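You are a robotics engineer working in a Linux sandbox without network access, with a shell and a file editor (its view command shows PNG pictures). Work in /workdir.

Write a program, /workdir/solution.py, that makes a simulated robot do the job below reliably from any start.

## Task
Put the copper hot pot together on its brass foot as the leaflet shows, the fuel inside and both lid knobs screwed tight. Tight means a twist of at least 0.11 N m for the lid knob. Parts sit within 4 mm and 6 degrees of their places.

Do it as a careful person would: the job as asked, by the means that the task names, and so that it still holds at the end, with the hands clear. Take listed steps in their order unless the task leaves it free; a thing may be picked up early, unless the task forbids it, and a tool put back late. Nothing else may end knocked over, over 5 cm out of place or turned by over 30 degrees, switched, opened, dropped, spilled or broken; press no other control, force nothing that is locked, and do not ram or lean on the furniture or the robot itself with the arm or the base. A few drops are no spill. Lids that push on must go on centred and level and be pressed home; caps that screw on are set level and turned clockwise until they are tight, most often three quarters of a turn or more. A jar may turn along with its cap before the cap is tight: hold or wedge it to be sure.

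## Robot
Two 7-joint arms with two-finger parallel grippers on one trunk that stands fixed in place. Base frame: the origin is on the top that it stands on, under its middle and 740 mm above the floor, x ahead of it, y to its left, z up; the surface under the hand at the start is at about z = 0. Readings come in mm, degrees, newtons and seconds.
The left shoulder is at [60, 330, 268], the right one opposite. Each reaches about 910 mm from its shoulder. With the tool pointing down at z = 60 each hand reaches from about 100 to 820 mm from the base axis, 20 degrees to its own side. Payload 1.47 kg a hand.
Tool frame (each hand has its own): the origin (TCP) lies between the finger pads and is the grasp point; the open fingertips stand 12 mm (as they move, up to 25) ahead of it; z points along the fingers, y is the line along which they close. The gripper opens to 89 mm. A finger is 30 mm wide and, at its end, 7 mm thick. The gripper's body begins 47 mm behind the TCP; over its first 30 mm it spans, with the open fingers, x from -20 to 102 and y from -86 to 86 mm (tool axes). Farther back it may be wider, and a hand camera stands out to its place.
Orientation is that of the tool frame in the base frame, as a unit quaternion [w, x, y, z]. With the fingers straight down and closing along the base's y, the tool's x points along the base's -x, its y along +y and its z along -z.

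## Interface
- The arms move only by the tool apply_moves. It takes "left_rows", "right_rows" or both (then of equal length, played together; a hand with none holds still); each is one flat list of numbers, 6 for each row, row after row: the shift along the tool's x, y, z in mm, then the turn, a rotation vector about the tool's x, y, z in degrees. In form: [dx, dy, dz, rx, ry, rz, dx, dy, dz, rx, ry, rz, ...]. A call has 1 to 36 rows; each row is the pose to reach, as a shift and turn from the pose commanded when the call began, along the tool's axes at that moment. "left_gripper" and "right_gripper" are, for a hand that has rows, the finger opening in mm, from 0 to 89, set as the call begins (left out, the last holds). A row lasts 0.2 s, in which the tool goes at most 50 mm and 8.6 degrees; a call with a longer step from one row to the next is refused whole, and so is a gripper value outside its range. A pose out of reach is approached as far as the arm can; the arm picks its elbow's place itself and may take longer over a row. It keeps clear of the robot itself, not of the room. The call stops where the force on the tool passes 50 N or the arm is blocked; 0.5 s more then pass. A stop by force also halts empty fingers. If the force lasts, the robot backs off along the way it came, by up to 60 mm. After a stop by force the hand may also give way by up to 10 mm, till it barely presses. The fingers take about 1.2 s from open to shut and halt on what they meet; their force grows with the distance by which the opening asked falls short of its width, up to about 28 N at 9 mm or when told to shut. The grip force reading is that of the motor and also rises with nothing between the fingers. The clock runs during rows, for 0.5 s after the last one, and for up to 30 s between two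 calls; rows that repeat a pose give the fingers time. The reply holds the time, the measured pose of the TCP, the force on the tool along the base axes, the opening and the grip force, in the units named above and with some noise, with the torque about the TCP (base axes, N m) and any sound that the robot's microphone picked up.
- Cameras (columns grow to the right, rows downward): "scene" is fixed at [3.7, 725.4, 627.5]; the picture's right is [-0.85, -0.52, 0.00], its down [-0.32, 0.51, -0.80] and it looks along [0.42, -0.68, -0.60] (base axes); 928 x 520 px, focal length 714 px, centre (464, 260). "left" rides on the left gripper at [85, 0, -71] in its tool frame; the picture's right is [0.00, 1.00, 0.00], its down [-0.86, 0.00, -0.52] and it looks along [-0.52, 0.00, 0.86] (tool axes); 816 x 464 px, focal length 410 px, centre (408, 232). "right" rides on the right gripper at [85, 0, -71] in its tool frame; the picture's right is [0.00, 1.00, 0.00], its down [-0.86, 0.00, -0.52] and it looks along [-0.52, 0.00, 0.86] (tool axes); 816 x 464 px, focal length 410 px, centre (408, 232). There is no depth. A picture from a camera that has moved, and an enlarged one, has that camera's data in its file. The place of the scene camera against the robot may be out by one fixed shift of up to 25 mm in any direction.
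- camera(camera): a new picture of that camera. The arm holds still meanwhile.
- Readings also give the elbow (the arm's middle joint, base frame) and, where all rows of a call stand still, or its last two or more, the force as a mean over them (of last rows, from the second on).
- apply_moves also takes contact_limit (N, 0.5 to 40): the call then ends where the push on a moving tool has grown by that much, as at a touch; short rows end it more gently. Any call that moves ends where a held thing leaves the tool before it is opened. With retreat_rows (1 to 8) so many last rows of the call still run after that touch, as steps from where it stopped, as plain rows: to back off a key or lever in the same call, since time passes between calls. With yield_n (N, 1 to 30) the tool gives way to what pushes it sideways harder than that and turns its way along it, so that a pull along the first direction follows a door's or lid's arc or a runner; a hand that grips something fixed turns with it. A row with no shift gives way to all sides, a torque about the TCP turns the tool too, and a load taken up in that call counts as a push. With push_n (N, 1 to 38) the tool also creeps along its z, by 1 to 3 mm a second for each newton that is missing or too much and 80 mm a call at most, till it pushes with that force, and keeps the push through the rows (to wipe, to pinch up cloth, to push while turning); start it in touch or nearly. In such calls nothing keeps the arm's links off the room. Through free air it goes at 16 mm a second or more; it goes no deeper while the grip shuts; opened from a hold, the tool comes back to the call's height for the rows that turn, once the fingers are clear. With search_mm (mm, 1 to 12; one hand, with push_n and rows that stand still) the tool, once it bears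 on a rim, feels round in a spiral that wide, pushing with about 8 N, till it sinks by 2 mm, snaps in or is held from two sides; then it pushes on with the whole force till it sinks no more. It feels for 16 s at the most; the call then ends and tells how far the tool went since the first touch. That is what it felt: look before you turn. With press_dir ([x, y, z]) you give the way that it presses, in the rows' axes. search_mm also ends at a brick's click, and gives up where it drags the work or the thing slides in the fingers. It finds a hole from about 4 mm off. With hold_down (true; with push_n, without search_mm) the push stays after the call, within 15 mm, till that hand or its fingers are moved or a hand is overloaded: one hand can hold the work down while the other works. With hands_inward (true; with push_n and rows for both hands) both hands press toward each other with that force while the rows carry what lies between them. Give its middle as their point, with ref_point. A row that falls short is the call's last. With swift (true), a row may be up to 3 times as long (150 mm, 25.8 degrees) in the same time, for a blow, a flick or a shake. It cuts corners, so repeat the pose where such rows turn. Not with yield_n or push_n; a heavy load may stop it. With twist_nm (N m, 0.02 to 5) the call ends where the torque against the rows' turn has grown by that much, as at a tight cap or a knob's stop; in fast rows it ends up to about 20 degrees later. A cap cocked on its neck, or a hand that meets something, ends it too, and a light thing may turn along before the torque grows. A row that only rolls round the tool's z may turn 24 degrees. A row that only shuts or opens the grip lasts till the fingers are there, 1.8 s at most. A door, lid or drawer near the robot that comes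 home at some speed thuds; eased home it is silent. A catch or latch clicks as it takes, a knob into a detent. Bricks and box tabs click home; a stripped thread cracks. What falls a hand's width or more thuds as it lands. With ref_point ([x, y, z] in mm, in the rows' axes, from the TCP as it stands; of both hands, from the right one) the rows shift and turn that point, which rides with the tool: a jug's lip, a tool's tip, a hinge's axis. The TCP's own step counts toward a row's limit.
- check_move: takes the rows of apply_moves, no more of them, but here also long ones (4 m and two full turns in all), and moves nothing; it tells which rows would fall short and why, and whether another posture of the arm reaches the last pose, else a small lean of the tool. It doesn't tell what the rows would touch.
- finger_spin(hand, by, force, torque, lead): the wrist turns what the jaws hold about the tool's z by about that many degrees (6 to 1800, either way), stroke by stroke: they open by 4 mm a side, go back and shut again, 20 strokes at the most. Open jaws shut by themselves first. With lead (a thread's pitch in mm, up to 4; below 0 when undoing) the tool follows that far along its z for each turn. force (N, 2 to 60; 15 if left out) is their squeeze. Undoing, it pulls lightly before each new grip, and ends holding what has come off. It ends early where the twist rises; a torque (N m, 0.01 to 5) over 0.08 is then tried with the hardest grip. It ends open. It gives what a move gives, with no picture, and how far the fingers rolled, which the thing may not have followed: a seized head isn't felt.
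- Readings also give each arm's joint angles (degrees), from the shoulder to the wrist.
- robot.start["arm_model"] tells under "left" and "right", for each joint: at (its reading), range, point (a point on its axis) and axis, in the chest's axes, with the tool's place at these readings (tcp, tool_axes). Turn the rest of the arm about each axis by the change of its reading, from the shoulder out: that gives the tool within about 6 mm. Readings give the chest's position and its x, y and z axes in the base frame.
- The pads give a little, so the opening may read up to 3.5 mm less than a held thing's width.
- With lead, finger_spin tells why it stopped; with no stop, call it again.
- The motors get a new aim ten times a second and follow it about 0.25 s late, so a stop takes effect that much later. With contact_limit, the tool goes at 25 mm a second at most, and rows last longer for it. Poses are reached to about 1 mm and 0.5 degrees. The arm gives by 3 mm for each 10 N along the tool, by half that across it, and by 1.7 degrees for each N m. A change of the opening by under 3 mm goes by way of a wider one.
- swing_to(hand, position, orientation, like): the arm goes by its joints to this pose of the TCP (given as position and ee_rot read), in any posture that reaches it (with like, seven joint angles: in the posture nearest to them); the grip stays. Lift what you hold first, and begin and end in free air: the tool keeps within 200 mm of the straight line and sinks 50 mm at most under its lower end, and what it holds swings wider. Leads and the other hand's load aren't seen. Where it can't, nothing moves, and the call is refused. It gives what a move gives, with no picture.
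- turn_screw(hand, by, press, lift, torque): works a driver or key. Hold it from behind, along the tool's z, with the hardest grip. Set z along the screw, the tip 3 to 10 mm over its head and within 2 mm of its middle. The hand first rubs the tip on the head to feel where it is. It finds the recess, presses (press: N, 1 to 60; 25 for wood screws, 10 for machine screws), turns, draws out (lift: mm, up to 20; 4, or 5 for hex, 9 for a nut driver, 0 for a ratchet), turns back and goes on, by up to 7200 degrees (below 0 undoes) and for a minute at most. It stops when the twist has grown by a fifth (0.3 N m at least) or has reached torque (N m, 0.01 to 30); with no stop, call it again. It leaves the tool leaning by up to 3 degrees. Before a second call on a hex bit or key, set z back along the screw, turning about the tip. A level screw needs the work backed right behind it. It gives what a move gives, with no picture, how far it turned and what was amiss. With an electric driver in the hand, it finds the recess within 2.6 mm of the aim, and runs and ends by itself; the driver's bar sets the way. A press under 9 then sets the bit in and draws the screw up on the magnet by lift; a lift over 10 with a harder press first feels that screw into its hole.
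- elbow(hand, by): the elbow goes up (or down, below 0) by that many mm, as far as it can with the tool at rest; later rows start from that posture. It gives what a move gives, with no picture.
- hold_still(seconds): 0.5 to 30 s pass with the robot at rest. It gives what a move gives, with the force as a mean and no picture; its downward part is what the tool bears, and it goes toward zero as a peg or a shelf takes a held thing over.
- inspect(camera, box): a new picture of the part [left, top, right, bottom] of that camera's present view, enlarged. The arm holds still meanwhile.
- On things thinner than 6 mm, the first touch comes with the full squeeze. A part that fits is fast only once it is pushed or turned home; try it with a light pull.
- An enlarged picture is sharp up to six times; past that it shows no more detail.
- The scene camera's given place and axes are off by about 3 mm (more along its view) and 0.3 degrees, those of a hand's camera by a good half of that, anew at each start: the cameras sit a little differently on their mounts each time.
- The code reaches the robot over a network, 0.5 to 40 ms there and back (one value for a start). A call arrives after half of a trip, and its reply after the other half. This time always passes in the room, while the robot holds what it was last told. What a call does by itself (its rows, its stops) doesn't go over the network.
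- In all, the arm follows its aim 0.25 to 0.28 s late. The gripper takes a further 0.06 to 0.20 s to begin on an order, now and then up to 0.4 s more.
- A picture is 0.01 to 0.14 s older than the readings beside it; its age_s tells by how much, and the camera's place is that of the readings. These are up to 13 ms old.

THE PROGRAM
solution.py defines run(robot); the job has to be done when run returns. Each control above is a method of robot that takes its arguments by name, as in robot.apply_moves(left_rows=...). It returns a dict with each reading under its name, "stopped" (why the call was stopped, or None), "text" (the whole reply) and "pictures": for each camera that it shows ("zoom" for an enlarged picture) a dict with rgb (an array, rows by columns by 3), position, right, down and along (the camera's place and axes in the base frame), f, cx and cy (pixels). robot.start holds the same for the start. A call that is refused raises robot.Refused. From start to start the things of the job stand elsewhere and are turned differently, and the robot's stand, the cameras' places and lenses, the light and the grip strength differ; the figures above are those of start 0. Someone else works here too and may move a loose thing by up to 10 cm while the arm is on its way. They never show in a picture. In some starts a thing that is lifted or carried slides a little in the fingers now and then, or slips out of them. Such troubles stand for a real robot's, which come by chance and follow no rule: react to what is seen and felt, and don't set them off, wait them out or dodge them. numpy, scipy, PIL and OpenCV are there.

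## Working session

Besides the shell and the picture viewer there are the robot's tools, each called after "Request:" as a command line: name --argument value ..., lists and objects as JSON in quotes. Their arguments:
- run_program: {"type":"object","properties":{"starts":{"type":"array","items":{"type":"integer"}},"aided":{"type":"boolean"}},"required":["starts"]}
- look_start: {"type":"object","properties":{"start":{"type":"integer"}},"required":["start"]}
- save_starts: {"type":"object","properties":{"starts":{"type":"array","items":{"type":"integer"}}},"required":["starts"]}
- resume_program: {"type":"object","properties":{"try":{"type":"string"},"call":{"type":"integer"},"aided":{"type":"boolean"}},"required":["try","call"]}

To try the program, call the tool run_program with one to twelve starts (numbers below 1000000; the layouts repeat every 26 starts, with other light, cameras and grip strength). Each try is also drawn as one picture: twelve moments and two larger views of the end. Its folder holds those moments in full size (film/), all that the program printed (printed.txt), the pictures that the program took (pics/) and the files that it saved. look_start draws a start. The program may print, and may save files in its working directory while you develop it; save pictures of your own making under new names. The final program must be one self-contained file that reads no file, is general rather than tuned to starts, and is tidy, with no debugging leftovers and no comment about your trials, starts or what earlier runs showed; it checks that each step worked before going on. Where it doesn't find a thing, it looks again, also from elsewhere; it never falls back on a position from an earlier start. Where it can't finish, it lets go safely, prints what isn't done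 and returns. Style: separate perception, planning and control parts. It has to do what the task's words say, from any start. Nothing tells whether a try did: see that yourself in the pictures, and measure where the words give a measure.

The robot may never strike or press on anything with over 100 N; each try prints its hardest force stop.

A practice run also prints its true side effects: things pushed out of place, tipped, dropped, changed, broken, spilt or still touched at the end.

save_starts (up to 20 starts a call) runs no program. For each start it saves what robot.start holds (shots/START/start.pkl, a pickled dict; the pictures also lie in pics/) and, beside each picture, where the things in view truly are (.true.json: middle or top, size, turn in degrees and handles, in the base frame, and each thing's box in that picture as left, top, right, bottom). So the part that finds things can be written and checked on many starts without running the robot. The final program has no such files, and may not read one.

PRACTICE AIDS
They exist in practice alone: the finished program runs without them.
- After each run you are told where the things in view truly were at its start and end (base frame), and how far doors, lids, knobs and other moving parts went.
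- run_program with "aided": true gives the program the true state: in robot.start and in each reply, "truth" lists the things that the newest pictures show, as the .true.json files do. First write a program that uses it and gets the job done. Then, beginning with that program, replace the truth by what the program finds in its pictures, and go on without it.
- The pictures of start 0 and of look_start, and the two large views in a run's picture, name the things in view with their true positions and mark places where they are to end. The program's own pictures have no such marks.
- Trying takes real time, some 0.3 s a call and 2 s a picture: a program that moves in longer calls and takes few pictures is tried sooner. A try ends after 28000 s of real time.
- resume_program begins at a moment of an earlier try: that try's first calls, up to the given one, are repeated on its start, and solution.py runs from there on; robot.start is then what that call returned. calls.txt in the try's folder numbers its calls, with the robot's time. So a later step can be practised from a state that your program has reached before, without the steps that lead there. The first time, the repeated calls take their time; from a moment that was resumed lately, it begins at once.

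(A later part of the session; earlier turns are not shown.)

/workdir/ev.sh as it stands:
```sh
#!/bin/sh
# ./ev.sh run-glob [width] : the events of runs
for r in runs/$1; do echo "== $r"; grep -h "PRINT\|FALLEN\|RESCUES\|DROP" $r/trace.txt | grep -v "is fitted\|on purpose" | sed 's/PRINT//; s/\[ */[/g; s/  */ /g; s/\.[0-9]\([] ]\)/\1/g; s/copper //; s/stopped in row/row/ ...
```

Request:
run_program --starts '[1006,1007,1009,1010,1011,1012,1013,1016,1017,1024,1029,1034]'

```text
start 1006: the program ran to its end; ended at 619 s after 475 calls; force stops 0; side effects: none; picture: runs/023_start1006/film.png
truly, at the start (base frame, mm): brass foot middle [258.0, 198.0, 7.0], turned -81.0 degrees; fuel cup middle [454.0, 288.0, 11.0], turned -56.0 degrees; fuel tablet middle [408.0, 210.0, 9.0], turned 104.0 degrees; vented stand middle [395.0, 425.0, 29.0], turned 92.0 degrees; copper bowl middle [236.0, 422.0, 38.0], turned -101.0 degrees; copper chimney middle [433.0, 115.0, 35.0], turned 104.0 degrees; ring lid middle [180.0, -32.0, 16.0], turned 14.0 degrees; brass damper middle [523.0, -186.0, 16.0], turned -122.0 degrees; lid knob middle [481.0, -69.0, 13.0], turned -103.0 degrees; lid knob middle [340.0, 72.0, 13.0], turned 32.0 degrees; bitter melon ring middle [375.0, 608.0, 13.0], turned 141.0 degrees; copper pot leaflet middle [632.0, 160.0, 133.0], turned -89.0 degrees; bitter melon ring middle [303.0, 608.0, 13.0], turned 124.0 degrees; pierced corn round middle [375.0, 682.0, 17.0], turned 141.0 degrees; skewer leaflet middle [610.0, 755.0, 133.0], turned -90.0 degrees; bitter melon ring middle [229.0, 608.0, 13.0], turned 107.0 degrees
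truly, at the end (base frame, mm): brass foot middle [258.0, 197.0, 7.0], turned -81.0 degrees; fuel cup middle [258.0, 197.0, 17.0], turned -69.0 degrees; vented stand middle [258.0, 197.0, 35.0], turned 46.0 degrees; copper bowl middle [259.0, 196.0, 94.0], turned -120.0 degrees; copper chimney middle [259.0, 196.0, 153.0], turned 104.0 degrees; ring lid middle [258.0, 197.0, 122.0], turned 59.0 degrees; brass damper middle [258.0, 197.0, 196.0], turned -77.0 degrees; lid knob middle [224.0, 142.0, 128.0], turned -18.0 degrees; bitter melon ring middle [229.0, 608.0, 13.0], turned 107.0 degrees; bitter melon ring middle [303.0, 608.0, 13.0], turned 124.0 degrees; food tray middle [266.0, 645.0, 6.0], turned -90.0 degrees; square pot middle [346.0, -575.0, 32.0], turned -90.0 degrees; slotted divider middle [346.0, -392.0, 37.0], turned 0.0 degrees; slotted divider middle [346.0, -356.0, 37.0], turned 0.0 degrees; slotted divider middle [346.0, -322.0, 37.0], turned 0.0 degrees; divider rack middle [346.0, -339.0, 14.0], turned -90.0 degrees
[620] The hot pot is together.

start 1007: the program ran to its end; ended at 797 s after 637 calls; force stops 0; side effects: none; picture: runs/023_start1007/film.png
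truly, at the start (base frame, mm): brass foot middle [213.0, 88.0, 7.0], turned -57.0 degrees; fuel cup middle [412.0, 181.0, 11.0], turned 40.0 degrees; fuel tablet middle [366.0, 8.0, 9.0], turned -13.0 degrees; vented stand middle [464.0, 329.0, 29.0], turned 96.0 degrees; copper bowl middle [286.0, 329.0, 38.0], turned -98.0 degrees; copper chimney middle [467.0, 16.0, 35.0], turned 91.0 degrees; ring lid middle [298.0, -225.0, 16.0], turned -65.0 degrees; brass damper middle [473.0, -238.0, 16.0], turned -153.0 degrees; lid knob middle [377.0, -53.0, 13.0], turned 58.0 degrees; lid knob middle [369.0, 65.0, 13.0], turned -128.0 degrees; copper pot leaflet middle [628.0, 45.0, 133.0], turned -91.0 degrees; bitter melon ring middle [375.0, 508.0, 13.0], turned 141.0 degrees; pierced corn round middle [375.0, 582.0, 17.0], turned 141.0 degrees; food tray middle [266.0, 545.0, 6.0], turned -90.0 degrees; slotted divider middle [346.0, -386.0, 37.0], turned 0.0 degrees
truly, at the end (base frame, mm): brass foot middle [214.0, 87.0, 7.0], turned -57.0 degrees; copper bowl middle [214.0, 86.0, 94.0], turned -155.0 degrees; copper chimney middle [214.0, 86.0, 153.0], turned 66.0 degrees; ring lid middle [214.0, 86.0, 122.0], turned 27.0 degrees; brass damper middle [214.0, 87.0, 196.0], turned -93.0 degrees; lid knob middle [272.0, 115.0, 128.0], turned -155.0 degrees; lid knob middle [156.0, 57.0, 128.0], turned -100.0 degrees; pierced corn round middle [229.0, 582.0, 17.0], turned 107.0 degrees; pierced corn round middle [303.0, 582.0, 17.0], turned 124.0 degrees; bitter melon ring middle [229.0, 508.0, 13.0], turned 107.0 degrees; food tray middle [266.0, 545.0, 6.0], turned -90.0 degrees; square pot middle [346.0, -675.0, 32.0], turned -90.0 degrees; bitter melon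 ring middle [157.0, 508.0, 13.0], turned 90.0 degrees; slotted divider middle [346.0, -492.0, 37.0], turned 0.0 degrees; bitter melon ring middle [303.0, 508.0, 13.0], turned 124.0 degrees; slotted divider middle [346.0, -456.0, 37.0], turned 0.0 degrees
[797] The hot pot is together.

start 1009: the program ran to its end; ended at 699 s after 584 calls; force stops 0; side effects: none; picture: runs/023_start1009/film.png
truly, at the start (base frame, mm): brass foot middle [223.0, 73.0, 7.0], turned -119.0 degrees; fuel cup middle [431.0, 235.0, 11.0], turned 162.0 degrees; fuel tablet middle [410.0, 68.0, 9.0], turned -123.0 degrees; vented stand middle [434.0, 382.0, 29.0], turned -90.0 degrees; copper bowl middle [251.0, 277.0, 38.0], turned -176.0 degrees; copper chimney middle [466.0, -62.0, 35.0], turned 101.0 degrees; ring lid middle [245.0, -155.0, 16.0], turned -65.0 degrees; brass damper middle [409.0, -145.0, 16.0], turned -175.0 degrees; lid knob middle [422.0, -338.0, 13.0], turned 68.0 degrees; lid knob middle [431.0, -224.0, 13.0], turned 153.0 degrees; copper pot leaflet middle [638.0, 73.0, 133.0], turned -90.0 degrees; slotted divider middle [346.0, -386.0, 37.0], turned 0.0 degrees; slotted divider middle [346.0, -421.0, 37.0], turned 0.0 degrees; bitter melon ring middle [375.0, 508.0, 13.0], turned 141.0 degrees; slotted divider middle [346.0, -456.0, 37.0], turned 0.0 degrees; divider rack middle [346.0, -439.0, 14.0], turned -90.0 degrees
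truly, at the end (base frame, mm): brass foot middle [223.0, 73.0, 7.0], turned -119.0 degrees; fuel cup middle [223.0, 72.0, 17.0], turned 113.0 degrees; fuel tablet middle [224.0, 72.0, 19.0], turned -138.0 degrees; vented stand middle [223.0, 73.0, 35.0], turned -152.0 degrees; copper bowl middle [223.0, 71.0, 94.0], turned 163.0 degrees; copper chimney middle [222.0, 71.0, 153.0], turned 84.0 degrees; ring lid middle [221.0, 72.0, 122.0], turned -15.0 degrees; brass damper middle [223.0, 71.0, 196.0], turned -135.0 degrees; lid knob middle [284.0, 55.0, 128.0], turned 4.0 degrees; lid knob middle [159.0, 89.0, 128.0], turned 61.0 degrees; pierced corn round middle [229.0, 582.0, 17.0], turned 107.0 degrees; pierced corn round middle [156.0, 582.0, 17.0], turned 90.0 degrees; pierced corn round middle [302.0, 582.0, 17.0], turned 124.0 degrees; pierced lotus slice middle [208.0, 695.0, 12.0], turned 141.0 degrees; bitter melon ring middle [229.0, 508.0, 13.0], turned 107.0 degrees; fish cake tube middle [131.0, 695.0, 17.0], turned 141.0 degrees
[700] The hot pot is together.

start 1010: the program ran to its end; ended at 646 s after 501 calls; force stops 0; side effects: none; picture: runs/023_start1010/film.png
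truly, at the start (base frame, mm): brass foot middle [249.0, 85.0, 7.0], turned -157.0 degrees; fuel cup middle [428.0, 205.0, 11.0], turned 21.0 degrees; fuel tablet middle [409.0, 43.0, 9.0], turned 9.0 degrees; vented stand middle [415.0, 321.0, 29.0], turned 97.0 degrees; copper bowl middle [238.0, 295.0, 38.0], turned 0.0 degrees; copper chimney middle [474.0, -27.0, 35.0], turned 85.0 degrees; ring lid middle [304.0, -129.0, 16.0], turned -91.0 degrees; brass damper middle [485.0, -242.0, 16.0], turned -51.0 degrees; lid knob middle [169.0, -156.0, 13.0], turned 169.0 degrees; lid knob middle [527.0, -172.0, 13.0], turned -109.0 degrees; bitter melon ring middle [375.0, 508.0, 13.0], turned 141.0 degrees; bitter melon ring middle [303.0, 508.0, 13.0], turned 124.0 degrees; copper pot leaflet middle [630.0, 70.0, 133.0], turned -90.0 degrees; pierced corn round middle [375.0, 582.0, 17.0], turned 141.0 degrees; bitter melon ring middle [229.0, 508.0, 13.0], turned 107.0 degrees; food tray middle [266.0, 545.0, 6.0], turned -90.0 degrees
truly, at the end (base frame, mm): brass foot middle [249.0, 85.0, 7.0], turned -157.0 degrees; copper bowl middle [247.0, 85.0, 94.0], turned 42.0 degrees; copper chimney middle [248.0, 85.0, 153.0], turned 66.0 degrees; ring lid middle [248.0, 84.0, 122.0], turned -135.0 degrees; brass damper middle [249.0, 84.0, 196.0], turned 9.0 degrees; lid knob middle [295.0, 130.0, 128.0], turned 49.0 degrees; lid knob middle [202.0, 38.0, 128.0], turned -34.0 degrees; pierced corn round middle [229.0, 582.0, 17.0], turned 107.0 degrees; pierced corn round middle [157.0, 582.0, 17.0], turned 90.0 degrees; pierced corn round middle [303.0, 582.0, 17.0], turned 124.0 degrees; pierced lotus slice middle [208.0, 695.0, 12.0], turned 141.0 degrees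; slotted divider middle [346.0, -492.0, 37.0], turned 0.0 degrees; bitter melon ring middle [229.0, 508.0, 13.0], turned 107.0 degrees; square pot middle [346.0, -675.0, 32.0], turned -90.0 degrees; fish cake tube middle [131.0, 695.0, 17.0], turned 141.0 degrees; food tray middle [266.0, 545.0, 6.0], turned -90.0 degrees
[646] The hot pot is together.

start 1011: the program ran to its end; ended at 681 s after 543 calls; force stops 0; side effects: none; picture: runs/023_start1011/film.png
truly, at the start (base frame, mm): brass foot middle [191.0, 78.0, 7.0], turned -61.0 degrees; fuel cup middle [368.0, 121.0, 11.0], turned 140.0 degrees; fuel tablet middle [453.0, 51.0, 9.0], turned 86.0 degrees; vented stand middle [521.0, 332.0, 29.0], turned -107.0 degrees; copper bowl middle [256.0, 304.0, 38.0], turned -69.0 degrees; copper chimney middle [376.0, 23.0, 35.0], turned 57.0 degrees; ring lid middle [260.0, -167.0, 16.0], turned -79.0 degrees; brass damper middle [408.0, -60.0, 16.0], turned -107.0 degrees; lid knob middle [478.0, -199.0, 13.0], turned 153.0 degrees; lid knob middle [336.0, -307.0, 13.0], turned -176.0 degrees; copper pot leaflet middle [627.0, -4.0, 133.0], turned -88.0 degrees; bitter melon ring middle [375.0, 508.0, 13.0], turned 141.0 degrees; bitter melon ring middle [302.0, 508.0, 13.0], turned 124.0 degrees; slotted divider middle [346.0, -386.0, 37.0], turned 0.0 degrees; pierced corn round middle [375.0, 582.0, 17.0], turned 141.0 degrees; slotted divider middle [346.0, -421.0, 37.0], turned 0.0 degrees
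truly, at the end (base frame, mm): brass foot middle [191.0, 78.0, 7.0], turned -61.0 degrees; fuel cup middle [191.0, 78.0, 17.0], turned 156.0 degrees; fuel tablet middle [189.0, 79.0, 19.0], turned 116.0 degrees; vented stand middle [190.0, 78.0, 35.0], turned 178.0 degrees; copper bowl middle [190.0, 77.0, 94.0], turned 150.0 degrees; copper chimney middle [190.0, 77.0, 153.0], turned 42.0 degrees; ring lid middle [190.0, 76.0, 122.0], turned -29.0 degrees; brass damper middle [190.0, 76.0, 196.0], turned -73.0 degrees; lid knob middle [133.0, 108.0, 128.0], turned -98.0 degrees; pierced corn round middle [229.0, 582.0, 17.0], turned 107.0 degrees; pierced corn round middle [156.0, 582.0, 17.0], turned 90.0 degrees; pierced corn round middle [302.0, 582.0, 17.0], turned 124.0 degrees; pierced lotus slice middle [208.0, 695.0, 12.0], turned 141.0 degrees; bitter melon ring middle [229.0, 508.0, 13.0], turned 107.0 degrees; fish cake tube middle [131.0, 695.0, 17.0], turned 141.0 degrees; food tray middle [266.0, 545.0, 6.0], turned -90.0 degrees
[681] The hot pot is together.

start 1012: the program ran to its end; ended at 617 s after 524 calls; force stops 0; side effects: none; picture: runs/023_start1012/film.png
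truly, at the start (base frame, mm): brass foot middle [255.0, 384.0, 7.0], turned -95.0 degrees; fuel cup middle [401.0, 377.0, 11.0], turned 14.0 degrees; fuel tablet middle [407.0, 453.0, 9.0], turned -63.0 degrees; vented stand middle [373.0, 544.0, 29.0], turned 86.0 degrees; copper bowl middle [175.0, 610.0, 38.0], turned -38.0 degrees; copper chimney middle [448.0, 167.0, 35.0], turned 167.0 degrees; ring lid middle [176.0, 177.0, 16.0], turned -85.0 degrees; brass damper middle [425.0, 264.0, 16.0], turned -107.0 degrees; lid knob middle [327.0, 108.0, 13.0], turned -23.0 degrees; lid knob middle [473.0, 101.0, 13.0], turned -16.0 degrees; slotted divider middle [346.0, -86.0, 37.0], turned 0.0 degrees; slotted divider middle [346.0, -122.0, 37.0], turned 0.0 degrees; slotted divider middle [346.0, -156.0, 37.0], turned 0.0 degrees; divider rack middle [346.0, -139.0, 14.0], turned -90.0 degrees; slotted divider middle [346.0, -192.0, 37.0], turned 0.0 degrees; copper pot leaflet middle [630.0, 370.0, 133.0], turned -90.0 degrees
truly, at the end (base frame, mm): brass foot middle [256.0, 384.0, 7.0], turned -95.0 degrees; vented stand middle [256.0, 385.0, 35.0], turned 70.0 degrees; copper bowl middle [255.0, 384.0, 94.0], turned -72.0 degrees; copper chimney middle [256.0, 384.0, 153.0], turned -146.0 degrees; ring lid middle [254.0, 385.0, 122.0], turned -76.0 degrees; brass damper middle [256.0, 384.0, 196.0], turned -78.0 degrees; lid knob middle [239.0, 448.0, 128.0], turned -162.0 degrees; lid knob middle [270.0, 322.0, 128.0], turned 10.0 degrees; bitter melon ring middle [229.0, 808.0, 13.0], turned 107.0 degrees; bitter melon ring middle [157.0, 808.0, 13.0], turned 90.0 degrees; bitter melon ring middle [303.0, 808.0, 13.0], turned 124.0 degrees; bitter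 melon ring middle [375.0, 808.0, 13.0], turned 141.0 degrees; food tray middle [266.0, 845.0, 6.0], turned -90.0 degrees; square pot middle [346.0, -375.0, 32.0], turned -90.0 degrees; pierced corn round middle [303.0, 882.0, 17.0], turned 124.0 degrees; pierced corn round middle [375.0, 882.0, 17.0], turned 141.0 degrees
[617] The hot pot is together.

start 1013: the program ran to its end; ended at 827 s after 673 calls; force stops 0; side effects: none; picture: runs/023_start1013/film.png
truly, at the start (base frame, mm): brass foot middle [272.0, 177.0, 7.0], turned -101.0 degrees; fuel cup middle [444.0, 272.0, 11.0], turned -4.0 degrees; fuel tablet middle [431.0, 196.0, 9.0], turned 96.0 degrees; vented stand middle [398.0, 392.0, 29.0], turned 102.0 degrees; copper bowl middle [233.0, 431.0, 38.0], turned -1.0 degrees; copper chimney middle [463.0, 42.0, 35.0], turned 81.0 degrees; ring lid middle [238.0, -38.0, 16.0], turned -30.0 degrees; brass damper middle [400.0, -158.0, 16.0], turned -32.0 degrees; lid knob middle [406.0, 121.0, 13.0], turned -119.0 degrees; lid knob middle [439.0, -22.0, 13.0], turned -61.0 degrees; bitter melon ring middle [375.0, 608.0, 13.0], turned 141.0 degrees; bitter melon ring middle [302.0, 608.0, 13.0], turned 124.0 degrees; pierced corn round middle [375.0, 682.0, 17.0], turned 141.0 degrees; bitter melon ring middle [229.0, 608.0, 13.0], turned 107.0 degrees; pierced corn round middle [302.0, 682.0, 17.0], turned 124.0 degrees; food tray middle [266.0, 645.0, 6.0], turned -90.0 degrees
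truly, at the end (base frame, mm): brass foot middle [272.0, 177.0, 7.0], turned -101.0 degrees; copper bowl middle [273.0, 178.0, 94.0], turned -122.0 degrees; copper chimney middle [273.0, 178.0, 153.0], turned 79.0 degrees; ring lid middle [273.0, 179.0, 122.0], turned 59.0 degrees; brass damper middle [273.0, 177.0, 196.0], turned -20.0 degrees; lid knob middle [239.0, 123.0, 128.0], turned -150.0 degrees; lid knob middle [307.0, 234.0, 128.0], turned 98.0 degrees; bitter melon ring middle [229.0, 608.0, 13.0], turned 107.0 degrees; pierced corn round middle [229.0, 682.0, 17.0], turned 107.0 degrees; bitter melon ring middle [156.0, 608.0, 13.0], turned 90.0 degrees; bitter melon ring middle [302.0, 608.0, 13.0], turned 124.0 degrees; pierced corn round middle [156.0, 682.0, 17.0], turned 90.0 degrees; pierced corn round middle [302.0, 682.0, 17.0], turned 124.0 degrees; food tray middle [266.0, 645.0, 6.0], turned -90.0 degrees; square pot middle [346.0, -575.0, 32.0], turned -90.0 degrees; bitter melon ring middle [375.0, 608.0, 13.0], turned 141.0 degrees
[827] The hot pot is together.

start 1016: the program ran to its end; ended at 588 s after 484 calls; force stops 0; side effects: none; picture: runs/023_start1016/film.png
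truly, at the start (base frame, mm): brass foot middle [222.0, 370.0, 7.0], turned -99.0 degrees; fuel cup middle [406.0, 488.0, 11.0], turned 89.0 degrees; fuel tablet middle [395.0, 355.0, 9.0], turned -126.0 degrees; vented stand middle [403.0, 587.0, 29.0], turned 81.0 degrees; copper bowl middle [221.0, 584.0, 38.0], turned -155.0 degrees; copper chimney middle [422.0, 273.0, 35.0], turned 111.0 degrees; ring lid middle [180.0, 165.0, 16.0], turned 90.0 degrees; brass damper middle [307.0, 122.0, 16.0], turned -167.0 degrees; lid knob middle [370.0, 24.0, 13.0], turned 65.0 degrees; lid knob middle [310.0, 214.0, 13.0], turned 13.0 degrees; bitter melon ring middle [179.0, 808.0, 13.0], turned 107.0 degrees; bitter melon ring middle [252.0, 808.0, 13.0], turned 124.0 degrees; bitter melon ring middle [106.0, 808.0, 13.0], turned 90.0 degrees; food tray middle [216.0, 845.0, 6.0], turned -90.0 degrees; pierced corn round middle [179.0, 882.0, 17.0], turned 107.0 degrees; bitter melon ring middle [325.0, 808.0, 13.0], turned 141.0 degrees
truly, at the end (base frame, mm): brass foot middle [222.0, 370.0, 7.0], turned -99.0 degrees; vented stand middle [222.0, 371.0, 35.0], turned 67.0 degrees; copper bowl middle [221.0, 371.0, 94.0], turned 104.0 degrees; copper chimney middle [221.0, 371.0, 153.0], turned 156.0 degrees; ring lid middle [221.0, 370.0, 122.0], turned 105.0 degrees; brass damper middle [222.0, 370.0, 196.0], turned -107.0 degrees; lid knob middle [238.0, 307.0, 128.0], turned 66.0 degrees; lid knob middle [205.0, 433.0, 128.0], turned -142.0 degrees; bitter melon ring middle [252.0, 808.0, 13.0], turned 124.0 degrees; bitter melon ring middle [179.0, 808.0, 13.0], turned 107.0 degrees; bitter melon ring middle [325.0, 808.0, 13.0], turned 141.0 degrees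; bitter melon ring middle [106.0, 808.0, 13.0], turned 90.0 degrees; food tray middle [216.0, 845.0, 6.0], turned -90.0 degrees; square pot middle [296.0, -375.0, 32.0], turned -90.0 degrees; pierced corn round middle [252.0, 882.0, 17.0], turned 124.0 degrees; pierced corn round middle [179.0, 882.0, 17.0], turned 107.0 degrees
[588] The hot pot is together.

start 1017: the program ran to its end; ended at 630 s after 490 calls; force stops 0; side effects: none; picture: runs/023_start1017/film.png
truly, at the start (base frame, mm): brass foot middle [221.0, 383.0, 7.0], turned -93.0 degrees; fuel cup middle [379.0, 562.0, 11.0], turned 75.0 degrees; fuel tablet middle [253.0, 549.0, 9.0], turned -2.0 degrees; vented stand middle [408.0, 670.0, 29.0], turned 82.0 degrees; copper bowl middle [101.0, 591.0, 38.0], turned 121.0 degrees; copper chimney middle [340.0, 235.0, 35.0], turned -25.0 degrees; ring lid middle [201.0, 90.0, 16.0], turned -180.0 degrees; brass damper middle [441.0, 216.0, 16.0], turned -79.0 degrees; lid knob middle [376.0, 435.0, 13.0], turned -94.0 degrees; lid knob middle [358.0, 115.0, 13.0], turned -82.0 degrees; slotted divider middle [296.0, -36.0, 37.0], turned 0.0 degrees; slotted divider middle [296.0, -71.0, 37.0], turned 0.0 degrees; slotted divider middle [296.0, -106.0, 37.0], turned 0.0 degrees; copper pot leaflet middle [580.0, 420.0, 133.0], turned -90.0 degrees; slotted divider middle [296.0, -141.0, 37.0], turned 0.0 degrees; divider rack middle [296.0, -89.0, 14.0], turned -90.0 degrees
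truly, at the end (base frame, mm): brass foot middle [221.0, 383.0, 7.0], turned -93.0 degrees; fuel cup middle [220.0, 383.0, 17.0], turned 105.0 degrees; vented stand middle [220.0, 382.0, 35.0], turned -162.0 degrees; copper bowl middle [222.0, 383.0, 94.0], turned 103.0 degrees; copper chimney middle [222.0, 383.0, 153.0], turned 18.0 degrees; ring lid middle [221.0, 383.0, 122.0], turned -75.0 degrees; brass damper middle [223.0, 382.0, 196.0], turned -48.0 degrees; lid knob middle [204.0, 446.0, 128.0], turned -144.0 degrees; bitter melon ring middle [252.0, 858.0, 13.0], turned 124.0 degrees; bitter melon ring middle [179.0, 858.0, 13.0], turned 107.0 degrees; bitter melon ring middle [325.0, 858.0, 13.0], turned 141.0 degrees; bitter melon ring middle [106.0, 858.0, 13.0], turned 90.0 degrees; food tray middle [216.0, 895.0, 6.0], turned -90.0 degrees; square pot middle [296.0, -325.0, 32.0], turned -90.0 degrees
[630] The hot pot is together.

start 1024: the program ran to its end; ended at 608 s after 474 calls; force stops 0; side effects: none; picture: runs/023_start1024/film.png
truly, at the start (base frame, mm): brass foot middle [140.0, -4.0, 7.0], turned -96.0 degrees; fuel cup middle [447.0, 176.0, 11.0], turned 82.0 degrees; fuel tablet middle [439.0, 89.0, 9.0], turned -61.0 degrees; vented stand middle [451.0, 323.0, 29.0], turned -10.0 degrees; copper bowl middle [262.0, 218.0, 38.0], turned 47.0 degrees; copper chimney middle [416.0, 6.0, 35.0], turned -141.0 degrees; ring lid middle [238.0, -210.0, 16.0], turned 82.0 degrees; brass damper middle [516.0, -292.0, 16.0], turned 61.0 degrees; lid knob middle [391.0, -233.0, 13.0], turned -152.0 degrees; lid knob middle [453.0, -111.0, 13.0], turned -170.0 degrees; copper pot leaflet middle [630.0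, 70.0, 133.0], turned -90.0 degrees; slotted divider middle [346.0, -386.0, 37.0], turned 0.0 degrees; slotted divider middle [346.0, -421.0, 37.0], turned 0.0 degrees; slotted divider middle [346.0, -456.0, 37.0], turned 0.0 degrees; divider rack middle [346.0, -439.0, 14.0], turned -90.0 degrees; slotted divider middle [346.0, -491.0, 37.0], turned 0.0 degrees
truly, at the end (base frame, mm): brass foot middle [140.0, -4.0, 7.0], turned -96.0 degrees; copper bowl middle [139.0, -5.0, 94.0], turned -66.0 degrees; copper chimney middle [139.0, -5.0, 153.0], turned -176.0 degrees; ring lid middle [139.0, -4.0, 122.0], turned 119.0 degrees; brass damper middle [140.0, -4.0, 196.0], turned 136.0 degrees; lid knob middle [171.0, -61.0, 128.0], turned 162.0 degrees; pierced corn round middle [302.0, 582.0, 17.0], turned 124.0 degrees; food tray middle [266.0, 545.0, 6.0], turned -90.0 degrees; bitter melon ring middle [302.0, 508.0, 13.0], turned 124.0 degrees; slotted divider middle [346.0, -491.0, 37.0], turned 0.0 degrees; square pot middle [346.0, -675.0, 32.0], turned -90.0 degrees; pierced corn round middle [375.0, 582.0, 17.0], turned 141.0 degrees; slotted divider middle [346.0, -456.0, 37.0], turned 0.0 degrees; bitter melon ring middle [375.0, 508.0, 13.0], turned 141.0 degrees; slotted divider middle [346.0, -421.0, 37.0], turned 0.0 degrees; divider rack middle [346.0, -439.0, 14.0], turned -90.0 degrees
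[608] The hot pot is together.

start 1029: the program ran to its end; ended at 591 s after 457 calls; force stops 0; side effects: none; picture: runs/023_start1029/film.png
truly, at the start (base frame, mm): brass foot middle [251.0, 67.0, 7.0], turned 124.0 degrees; fuel cup middle [406.0, 131.0, 11.0], turned 56.0 degrees; fuel tablet middle [388.0, 50.0, 9.0], turned 1.0 degrees; vented stand middle [486.0, 328.0, 29.0], turned -89.0 degrees; copper bowl middle [336.0, 275.0, 38.0], turned -3.0 degrees; copper chimney middle [469.0, 12.0, 35.0], turned 84.0 degrees; ring lid middle [302.0, -168.0, 16.0], turned 37.0 degrees; brass damper middle [456.0, -141.0, 16.0], turned 92.0 degrees; lid knob middle [527.0, -211.0, 13.0], turned 8.0 degrees; lid knob middle [503.0, -260.0, 13.0], turned -151.0 degrees; copper pot leaflet middle [633.0, 40.0, 133.0], turned -88.0 degrees; slotted divider middle [346.0, -386.0, 37.0], turned 0.0 degrees; slotted divider middle [346.0, -421.0, 37.0], turned 0.0 degrees; slotted divider middle [346.0, -456.0, 37.0], turned 0.0 degrees; bitter melon ring middle [375.0, 508.0, 13.0], turned 141.0 degrees; divider rack middle [346.0, -439.0, 14.0], turned -90.0 degrees
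truly, at the end (base frame, mm): brass foot middle [251.0, 67.0, 7.0], turned 124.0 degrees; fuel cup middle [252.0, 66.0, 17.0], turned 25.0 degrees; vented stand middle [252.0, 67.0, 35.0], turned -150.0 degrees; copper bowl middle [253.0, 67.0, 94.0], turned -32.0 degrees; copper chimney middle [253.0, 67.0, 153.0], turned 67.0 degrees; ring lid middle [253.0, 67.0, 122.0], turned -30.0 degrees; brass damper middle [253.0, 67.0, 196.0], turned 137.0 degrees; lid knob middle [309.0, 34.0, 128.0], turned 115.0 degrees; lid knob middle [197.0, 100.0, 128.0], turned -5.0 degrees; pierced corn round middle [229.0, 582.0, 17.0], turned 107.0 degrees; pierced corn round middle [156.0, 582.0, 17.0], turned 90.0 degrees; pierced corn round middle [302.0, 582.0, 17.0], turned 124.0 degrees; pierced lotus slice middle [208.0, 695.0, 12.0], turned 141.0 degrees; bitter melon ring middle [229.0, 508.0, 13.0], turned 107.0 degrees; fish cake tube middle [131.0, 695.0, 17.0], turned 141.0 degrees; food tray middle [266.0, 545.0, 6.0], turned -90.0 degrees
[591] The hot pot is together.

start 1034: the program ran to its end; ended at 696 s after 564 calls; force stops 0; side effects: none; picture: runs/023_start1034/film.png
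truly, at the start (base frame, mm): brass foot middle [248.0, 420.0, 7.0], turned -90.0 degrees; fuel cup middle [432.0, 509.0, 11.0], turned 102.0 degrees; fuel tablet middle [407.0, 434.0, 9.0], turned -10.0 degrees; vented stand middle [357.0, 641.0, 29.0], turned 94.0 degrees; copper bowl middle [51.0, 571.0, 38.0], turned -172.0 degrees; copper chimney middle [427.0, 339.0, 35.0], turned 84.0 degrees; ring lid middle [246.0, 144.0, 16.0], turned -162.0 degrees; brass damper middle [453.0, 126.0, 16.0], turned -100.0 degrees; lid knob middle [263.0, 576.0, 13.0], turned 92.0 degrees; lid knob middle [106.0, 426.0, 13.0], turned 38.0 degrees; slotted divider middle [296.0, -36.0, 37.0], turned 0.0 degrees; slotted divider middle [296.0, -71.0, 37.0], turned 0.0 degrees; slotted divider middle [296.0, -106.0, 37.0], turned 0.0 degrees; slotted divider middle [296.0, -141.0, 37.0], turned 0.0 degrees; divider rack middle [296.0, -89.0, 14.0], turned -90.0 degrees; bitter melon ring middle [106.0, 858.0, 13.0], turned 90.0 degrees
truly, at the end (base frame, mm): brass foot middle [248.0, 420.0, 7.0], turned -90.0 degrees; fuel cup middle [249.0, 420.0, 17.0], turned 41.0 degrees; vented stand middle [248.0, 421.0, 35.0], turned 108.0 degrees; copper bowl middle [247.0, 421.0, 94.0], turned 120.0 degrees; copper chimney middle [247.0, 421.0, 153.0], turned 117.0 degrees; ring lid middle [249.0, 421.0, 122.0], turned -59.0 degrees; brass damper middle [248.0, 420.0, 196.0], turned -37.0 degrees; lid knob middle [282.0, 365.0, 128.0], turned 1.0 degrees; lid knob middle [216.0, 477.0, 128.0], turned 118.0 degrees; bitter melon ring middle [252.0, 858.0, 13.0], turned 124.0 degrees; bitter melon ring middle [179.0, 858.0, 13.0], turned 107.0 degrees; bitter melon ring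 middle [325.0, 858.0, 13.0], turned 141.0 degrees; food tray middle [216.0, 895.0, 6.0], turned -90.0 degrees; square pot middle [296.0, -325.0, 32.0], turned -90.0 degrees
[696] The hot pot is together.
```

```bash
cd /workdir && cp -r src src_v3 && ./ev.sh '023_*' 170 | grep -v "hot pot is" | uniq | head -70; for r in runs/023_*; do grep TWIST $r/trace.txt | awk '$NF>=0.17{printf "%s ",$NF}'; echo -n "| "; done; echo; wc -l src/*.py
```

```text
== runs/023_start1006
[98] Setback: row 3 (left hand): the held thing left the tool.
== runs/023_start1007
[212] Setback: the chimney is no longer under the hand.
[229] The chimney is not where it was.
[247] Setback: row 9 (left hand): the held thing left the tool.
[481] Setback: row 15 (left hand): the held thing left the tool.
[501] FALLEN 0 [65, 66, 67] lid knob at [221. -130 12] reach 24 -> [217 -128 12] tilt 180 sup 0.94 cpu 7 truth []
[501] Moving the lid knob to a free place; it is tilted by 180 degrees.
[501] RESCUES 200 [('l', '2 w25 lean 30 rest 2.5'), ('l', '2 w25 lean 30 rest 2.5')] cpu 0
[540] FALLEN 1 [68, 69, 70] lid knob at [263 -128 21] reach 24 -> [270 -118 12] tilt 91 sup 0.86 cpu 6 truth []
[540] Moving the lid knob to a free place; it is tilted by 91 degrees.
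[540] RESCUES 394 [('l', '0 w25 lean 31 rest 0.1'), ('l', '0 w25 lean 16 rest 0.5')] cpu 1
[573] Setback: the arm fell short.
== runs/023_start1009
[100] Setback: row 7 (left hand): the held thing left the tool.
[208] Setback: the bowl is no longer under the hand.
[220] The bowl is not where it was.
[653] Setback: row 8 (right hand): the held thing left the tool.
== runs/023_start1010
== runs/023_start1011
[145] Setback: row 8 (left hand): the held thing left the tool.
[251] Setback: the arm fell short.
[456] Setback: the arm fell short.
[471] Setback: no place to look from is in reach.
[489] Setback: no place to look from is in reach.
== runs/023_start1012
[147] Setback: the bowl is no longer under the hand.
[159] The bowl is not where it was.
== runs/023_start1013
[113] Setback: the fuel tablet is no longer under the hand.
[126] The fuel tablet is not where it was.
[170] Setback: row 7 (left hand): the held thing left the tool.
[241] Setback: row 10 (left hand): the held thing left the tool.
[320] Setback: row 7 (left hand): the held thing left the tool.
[377] Setback: row 10 (left hand): the held thing left the tool.
[398] Setback: the arm fell short.
[425] FALLEN 0 [73, 74, 75] lid knob at [278 20 12] reach 24 -> [276 21 12] tilt 68 sup 0.85 cpu 9 truth []
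[425] Moving the lid knob to a free place; it is tilted by 68 degrees.
[425] RESCUES 396 [('r', '0 w25 lean 23 rest 0.0'), ('r', '0 w25 lean 8 rest 0.1')] cpu 1
[481] Setback: row 13 (right hand): the held thing left the tool.
== runs/023_start1016
[74] The fuel cup stopped 2 mm over its seat.
== runs/023_start1017
== runs/023_start1024
== runs/023_start1029
== runs/023_start1034
[87] Setback: the fuel cup is no longer under the hand.
[97] The fuel cup is not where it was.
[256] Setback: row 17 (left hand): the held thing left the tool.
[288] FALLEN 0 [46, 47, 48, 49] ring lid at [247 420 94. ] reach 170 -> [249 421 122] tilt 0 sup 0.83 cpu 27 truth []
[325] FALLEN 1 [50, 51, 52] ring lid at [249 421 122] reach 64 -> [249 422 121] tilt 0 sup 0.84 cpu 11 truth []
[493] Moving the lid knob to a free place; it is tilted by 0 degrees.
[493] RESCUES 194 [('r', '0 w25 lean 30 rest 0.0'), ('r', '0 w25 lean 30 rest 0.0')] cpu 0
0.182 0.173 | 0.190 0.170 0.200 | 0.188 0.198 | 0.178 0.175 | 0.193 0.185 | 0.200 0.195 | 0.180 0.185 | 0.177 0.195 | 0.185 0.185 | 0.170 0.188 0.195 | 0.190 0.170 | 0.223 0.208 | 
   118 src/00_geometry.py
   182 src/10_parts.py
   302 src/20_fit.py
    48 src/30_find.py
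   148 src/35_fallen.py
   310 src/40_plan.py
   226 src/45_choose.py
   172 src/50_arm.py
   342 src/60_task.py
   368 src/70_job.py
  2216 total
```

```bash
cd /workdir && cat src/00_geometry.py src/10_parts.py
```

```text
"""Assemble the copper hot pot on its brass foot, in the order of its leaflet.

Every part is a solid of revolution. The hand cameras find the parts by their rims, measure
each one again in the fingers, and check it once it is let go. Lengths are in mm, angles in
degrees, forces in N and torques in N m.
"""
from collections import Counter
from contextlib import suppress
from dataclasses import dataclass, replace
from functools import cached_property, lru_cache
from itertools import product

import cv2
import numpy as np
from scipy.optimize import least_squares
from scipy.spatial.transform import Rotation


# ======================================================================================
# Geometry
# ======================================================================================

UP = np.array([0.0, 0.0, 1.0])


def wrap(angle, period=360.0):
    return (angle + period / 2) % period - period / 2


def unit(vector):
    return vector / (np.linalg.norm(vector, axis=-1, keepdims=True) + 1e-12)


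def heading(angle):
    """Level unit vectors at these azimuths."""
    angle = np.radians(angle)
    return np.stack([np.cos(angle), np.sin(angle), np.zeros_like(angle)], -1)


def azimuth(vector):
    return float(np.degrees(np.arctan2(vector[1], vector[0])))


def turn(rotation_vector):
    return Rotation.from_rotvec(np.asarray(rotation_vector, float), degrees=True).as_matrix()


def rotation_vector(matrix):
    return Rotation.from_matrix(matrix).as_rotvec(degrees=True)


def turn_between(start, end):
    """The shortest rotation that takes one unit vector to another."""
    axis = np.cross(start, end)
    return turn(unit(axis) * np.degrees(np.arctan2(np.linalg.norm(axis), start @ end)))


def level_distance(a, b):
    return float(np.hypot(a[0] - b[0], a[1] - b[1]))


def circle(radius, height, count):
    return radius * heading(np.linspace(0, 360, count, endpoint=False)) + height * UP


def grid(*ranges):
    return np.stack(np.meshgrid(*ranges, indexing="ij"), -1).reshape(-1, len(ranges))


def span(half, step):
    count = int(round(half / step))
    return np.arange(-count, count + 1) * step


class Pose:
    """A place p and axes R; calling it takes points from its own frame to the outer one."""

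    def __init__(self, p=(0, 0, 0), R=None):
        self.p = np.array(p, float)
        self.R = np.eye(3) if R is None else np.array(R, float)

    def __call__(self, points):
        return np.asarray(points, float) @ self.R.T + self.p

    def __matmul__(self, other):
        return Pose(self(other.p), self.R @ other.R)

    def inverse(self):
        return Pose(-self.R.T @ self.p, self.R.T)

    def shifted(self, shift):
        return Pose(self.p + shift, self.R)

    def turned(self, rotation, pivot):
        return Pose(pivot + rotation @ (self.p - pivot), rotation @ self.R)

    @property
    def axis(self):
        return self.R[:, 2]

    @property
    def yaw(self):
        return azimuth(self.R[:, 0])

    @property
    def tilt(self):
        return float(np.degrees(np.arccos(np.clip(self.R[2, 2], -1, 1))))


def upright(place, yaw=0.0):
    return Pose(place, turn(UP * yaw))


def tool_down(yaw, lean=0.0):
    """Fingers down, camera on the side of yaw; a positive lean points them away from it."""
    return turn(UP * yaw) @ turn([0, lean, 0]) @ np.diag([1.0, -1.0, -1.0])


# ======================================================================================
# The parts and the hand
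# ======================================================================================

FAR_OFF = 60.0              # distances from a part are told apart up to this


@dataclass(frozen=True, eq=False)
class Shape:
    """A solid of revolution, with (radius, height) pairs measured from its underside."""
    name: str
    profile: tuple          # closed outline of its section
    rims: tuple             # the circles that show as crisp edges
    patch: tuple            # a circle that shows its colour
    tint: tuple             # that colour against the mat's: log green/red, green/blue, brightness

    @cached_property
    def radius(self):
        return max(r for r, _ in self.profile)

    @cached_property
    def height(self):
        return max(z for _, z in self.profile)

    @cached_property
    def size(self):
        """From its middle to its farthest point."""
        return max(np.hypot(r, z - self.height / 2) for r, z in self.profile)

    @cached_property
    def distances(self):
        """Signed distance from the section, in quarter millimetres of radius and of height + FAR_OFF."""
        solid = np.zeros((int(4 * (self.height + 2 * FAR_OFF)), int(4 * (self.radius + FAR_OFF))), np.uint8)
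        cv2.fillPoly(solid, [np.rint(4 * np.add(self.profile, (0, FAR_OFF))).astype(np.int32)], 1)
        return (cv2.distanceTransform(1 - solid, cv2.DIST_L2, 5) - cv2.distanceTransform(solid, cv2.DIST_L2, 5)) / 4

    @cached_property
    def skin(self):
        """Points on the circles through the corners of its profile."""
        return np.concatenate([circle(r, z, 24) for r, z in self.profile])

    @cached_property
    def faces(self):
        """Points on the middles of its faces, as many as their areas call for."""
        corners = np.array(self.profile, float)
        sides = np.roll(corners, -1, 0) - corners
        return np.concatenate([circle(r, z, int(150 * r * length / self.size ** 2) + 1)
                               for (r, z), length in zip(corners + sides / 2, np.linalg.norm(sides, axis=1))])

    @cached_property
    def reversible(self):
        return set(self.profile) == {(r, self.height - z) for r, z in self.profile}


FOOT = Shape(
    "brass foot",
    ((0, 0), (73, 0), (73, 14), (70, 14), (67.2, 6), (42, 6), (42, 11), (39, 14), (30, 14),
     (27.3, 11), (27.3, 6), (0, 6)),
    ((73, 14), (70, 14), (39, 14), (30, 14), (27.3, 11)),
    (58, 6), (-0.28, 0.17, -0.05))
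CUP = Shape(
    "fuel cup",
    ((0, 0), (25, 0), (26, 1), (26, 22), (24, 22), (24, 3), (0, 3)),
    ((26, 22), (24, 22)),
    (19, 18), (-0.11, -0.27, -0.33))
TABLET = Shape(
    "fuel tablet",
    ((0, 0), (19.4, 0), (19.4, 17.4), (0, 17.4)),
    ((19.4, 17.4), (19.4, 0.6)),
    (12, 15), (-0.94, -0.31, 0.36))
STAND = Shape(
    "vented stand",
    ((43.2, 0), (45, 0), (45, 58), (43.2, 58)),
    ((45, 58), (43.2, 58)),
    (44, 50), (-0.33, -0.11, -0.33))
BOWL = Shape(
    "copper bowl",
    ((28, 0), (41, 0), (42, 6), (52, 6), (68, 14), (77, 28), (80, 42), (80, 56.2), (77.5, 56.2),
     (77.5, 42), (74, 28), (66, 17), (50, 12), (30, 14), (24.4, 62.3), (20.6, 62.3),
     (20.6, 71), (18.7, 75), (17.2, 75), (17.2, 60.5)),
    ((80, 56.2), (77.5, 56.2), (24.4, 62.3), (18.7, 75), (17.2, 75)),
    (62, 48), (-0.17, -0.21, -0.08))
CHIMNEY = Shape(
    "copper chimney",
    ((22.4, 0), (24.4, 0), (20, 70), (17.9, 70)),
    ((20, 70), (17.9, 70), (24.4, 0)),
    (18, 45), (-0.41, -0.15, -0.39))
LID = Shape(
    "ring lid",
    ((73, 0), (75, 0), (76, 6), (81, 6), (81, 9), (29.5, 19), (29.5, 31.3), (26.4, 31.3),
     (26.4, 16), (73, 6)),
    ((81, 9), (29.5, 31.3), (26.4, 31.3), (26.5, 16)),
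    (62, 12), (-0.5, -0.02, -0.07))
KNOB = Shape(
    "lid knob",
    ((0, 11), (2.7, 11), (2.7, 0), (7.5, 0), (7.5, 7), (12.5, 11), (12.5, 21), (9, 25), (0, 25)),
    ((12.5, 21), (9, 25), (12.5, 11), (7.5, 0)),
    (6, 17), (-0.07, -0.33, -0.56))
DAMPER = Shape(
    "brass damper",
    ((0, 0), (13, 0), (16.5, 4), (16.5, 8), (23, 8), (23, 11), (5, 15), (5, 20), (8, 20),
     (8, 30), (6, 32), (0, 32)),
    ((23, 11), (23, 8), (8, 30), (6, 32), (8, 20)),
    (15, 11), (-0.3, 0.11, -0.22))
ARM_BASE = Shape("arm base", ((0, 0), (65, 0), (65, 200), (0, 200)), (), (), ())


@dataclass(frozen=True)
class Rod:
    """A fitting that a part has twice, on its +x and -x sides: points along its middle line."""
    points: np.ndarray
    radius: float


STUD_CIRCLE, STUD_TIP = 65.0, 19.5
STUD = Rod(STUD_CIRCLE * heading(0) + np.linspace(11, STUD_TIP - 0.5, 12)[:, None] * UP, 2.5)
HANDLE = Rod(np.array([82.6, 0, 36.5]) + 13 * heading(np.linspace(115, 425, 24))[:, [2, 0, 1]], 1.7)

MAT_CHROMA = (0.4, 0.09)    # log green/red and green/blue of the mat, before a camera's colour cast

CAMERA_MOUNT = Pose([85, 0, -71], turn([0, -31.15, 0]) @ turn([0, 0, 90]))     # as drawn, in the tool frame
MAX_OPENING = 89.0


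def fingertip_reach(opening):
    """How far the fingertips stand ahead of the TCP; the linkage carries them on an arc."""
    return float(np.interp(opening, (0, 25, 40, 50, 60, 75, 89), (24.4, 25.1, 24.3, 23, 21.1, 17.2, 12.3)))


def finger_boxes(opening):
    """Low and high corners of boxes that enclose the two fingers, in the tool frame."""
    tip, inner = fingertip_reach(opening), opening / 2
    boxes = []
    for thickness, back, front in ((8, 60, -1), (15, 60, 15), (30, 80, 38)):
        for side in (1, -1):
            near, far = sorted((side * (inner - 0.3), side * (inner + thickness)))
            boxes.append(((-16.5, near, tip - back), (16.5, far, tip - front)))
    return np.array(boxes)


@dataclass(eq=False)
class Body:
    """A part at a pose."""
    shape: Shape
    pose: Pose

    @property
    def middle(self):
        return self.pose(self.shape.height / 2 * UP)

    @property
    def half_width(self):
        tilt = np.radians(self.pose.tilt)
        return float(np.hypot(self.shape.radius, self.shape.height / 2 * np.sin(tilt)))

    @property
    def bottom(self):
        return float(self.pose(self.shape.skin)[:, 2].min())

    @property
    def top(self):
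        return float(self.pose(self.shape.skin)[:, 2].max())

    @property
    def on_its_feet(self):
        """Whether it stands upright on the table."""
        return self.pose.tilt < 4 and self.pose.p[2] < 3

    def distance(self, points):
        local = self.pose.inverse()(points)
        cells = np.stack([local[..., 2] + FAR_OFF, np.hypot(local[..., 0], local[..., 1])], -1) * 4
        cells = np.clip(cells, 0, np.array(self.shape.distances.shape) - 1).astype(int)
        return self.shape.distances[cells[..., 0], cells[..., 1]]

    def overlaps(self, other):
        return level_distance(self.middle, other.middle) < 0.7 * (self.shape.radius + other.shape.radius)


def clearance(points, bodies):
    """Each point's distance from the table or the nearest body."""
    return np.min([points[..., 2], *(body.distance(points) for body in bodies)], 0)
```

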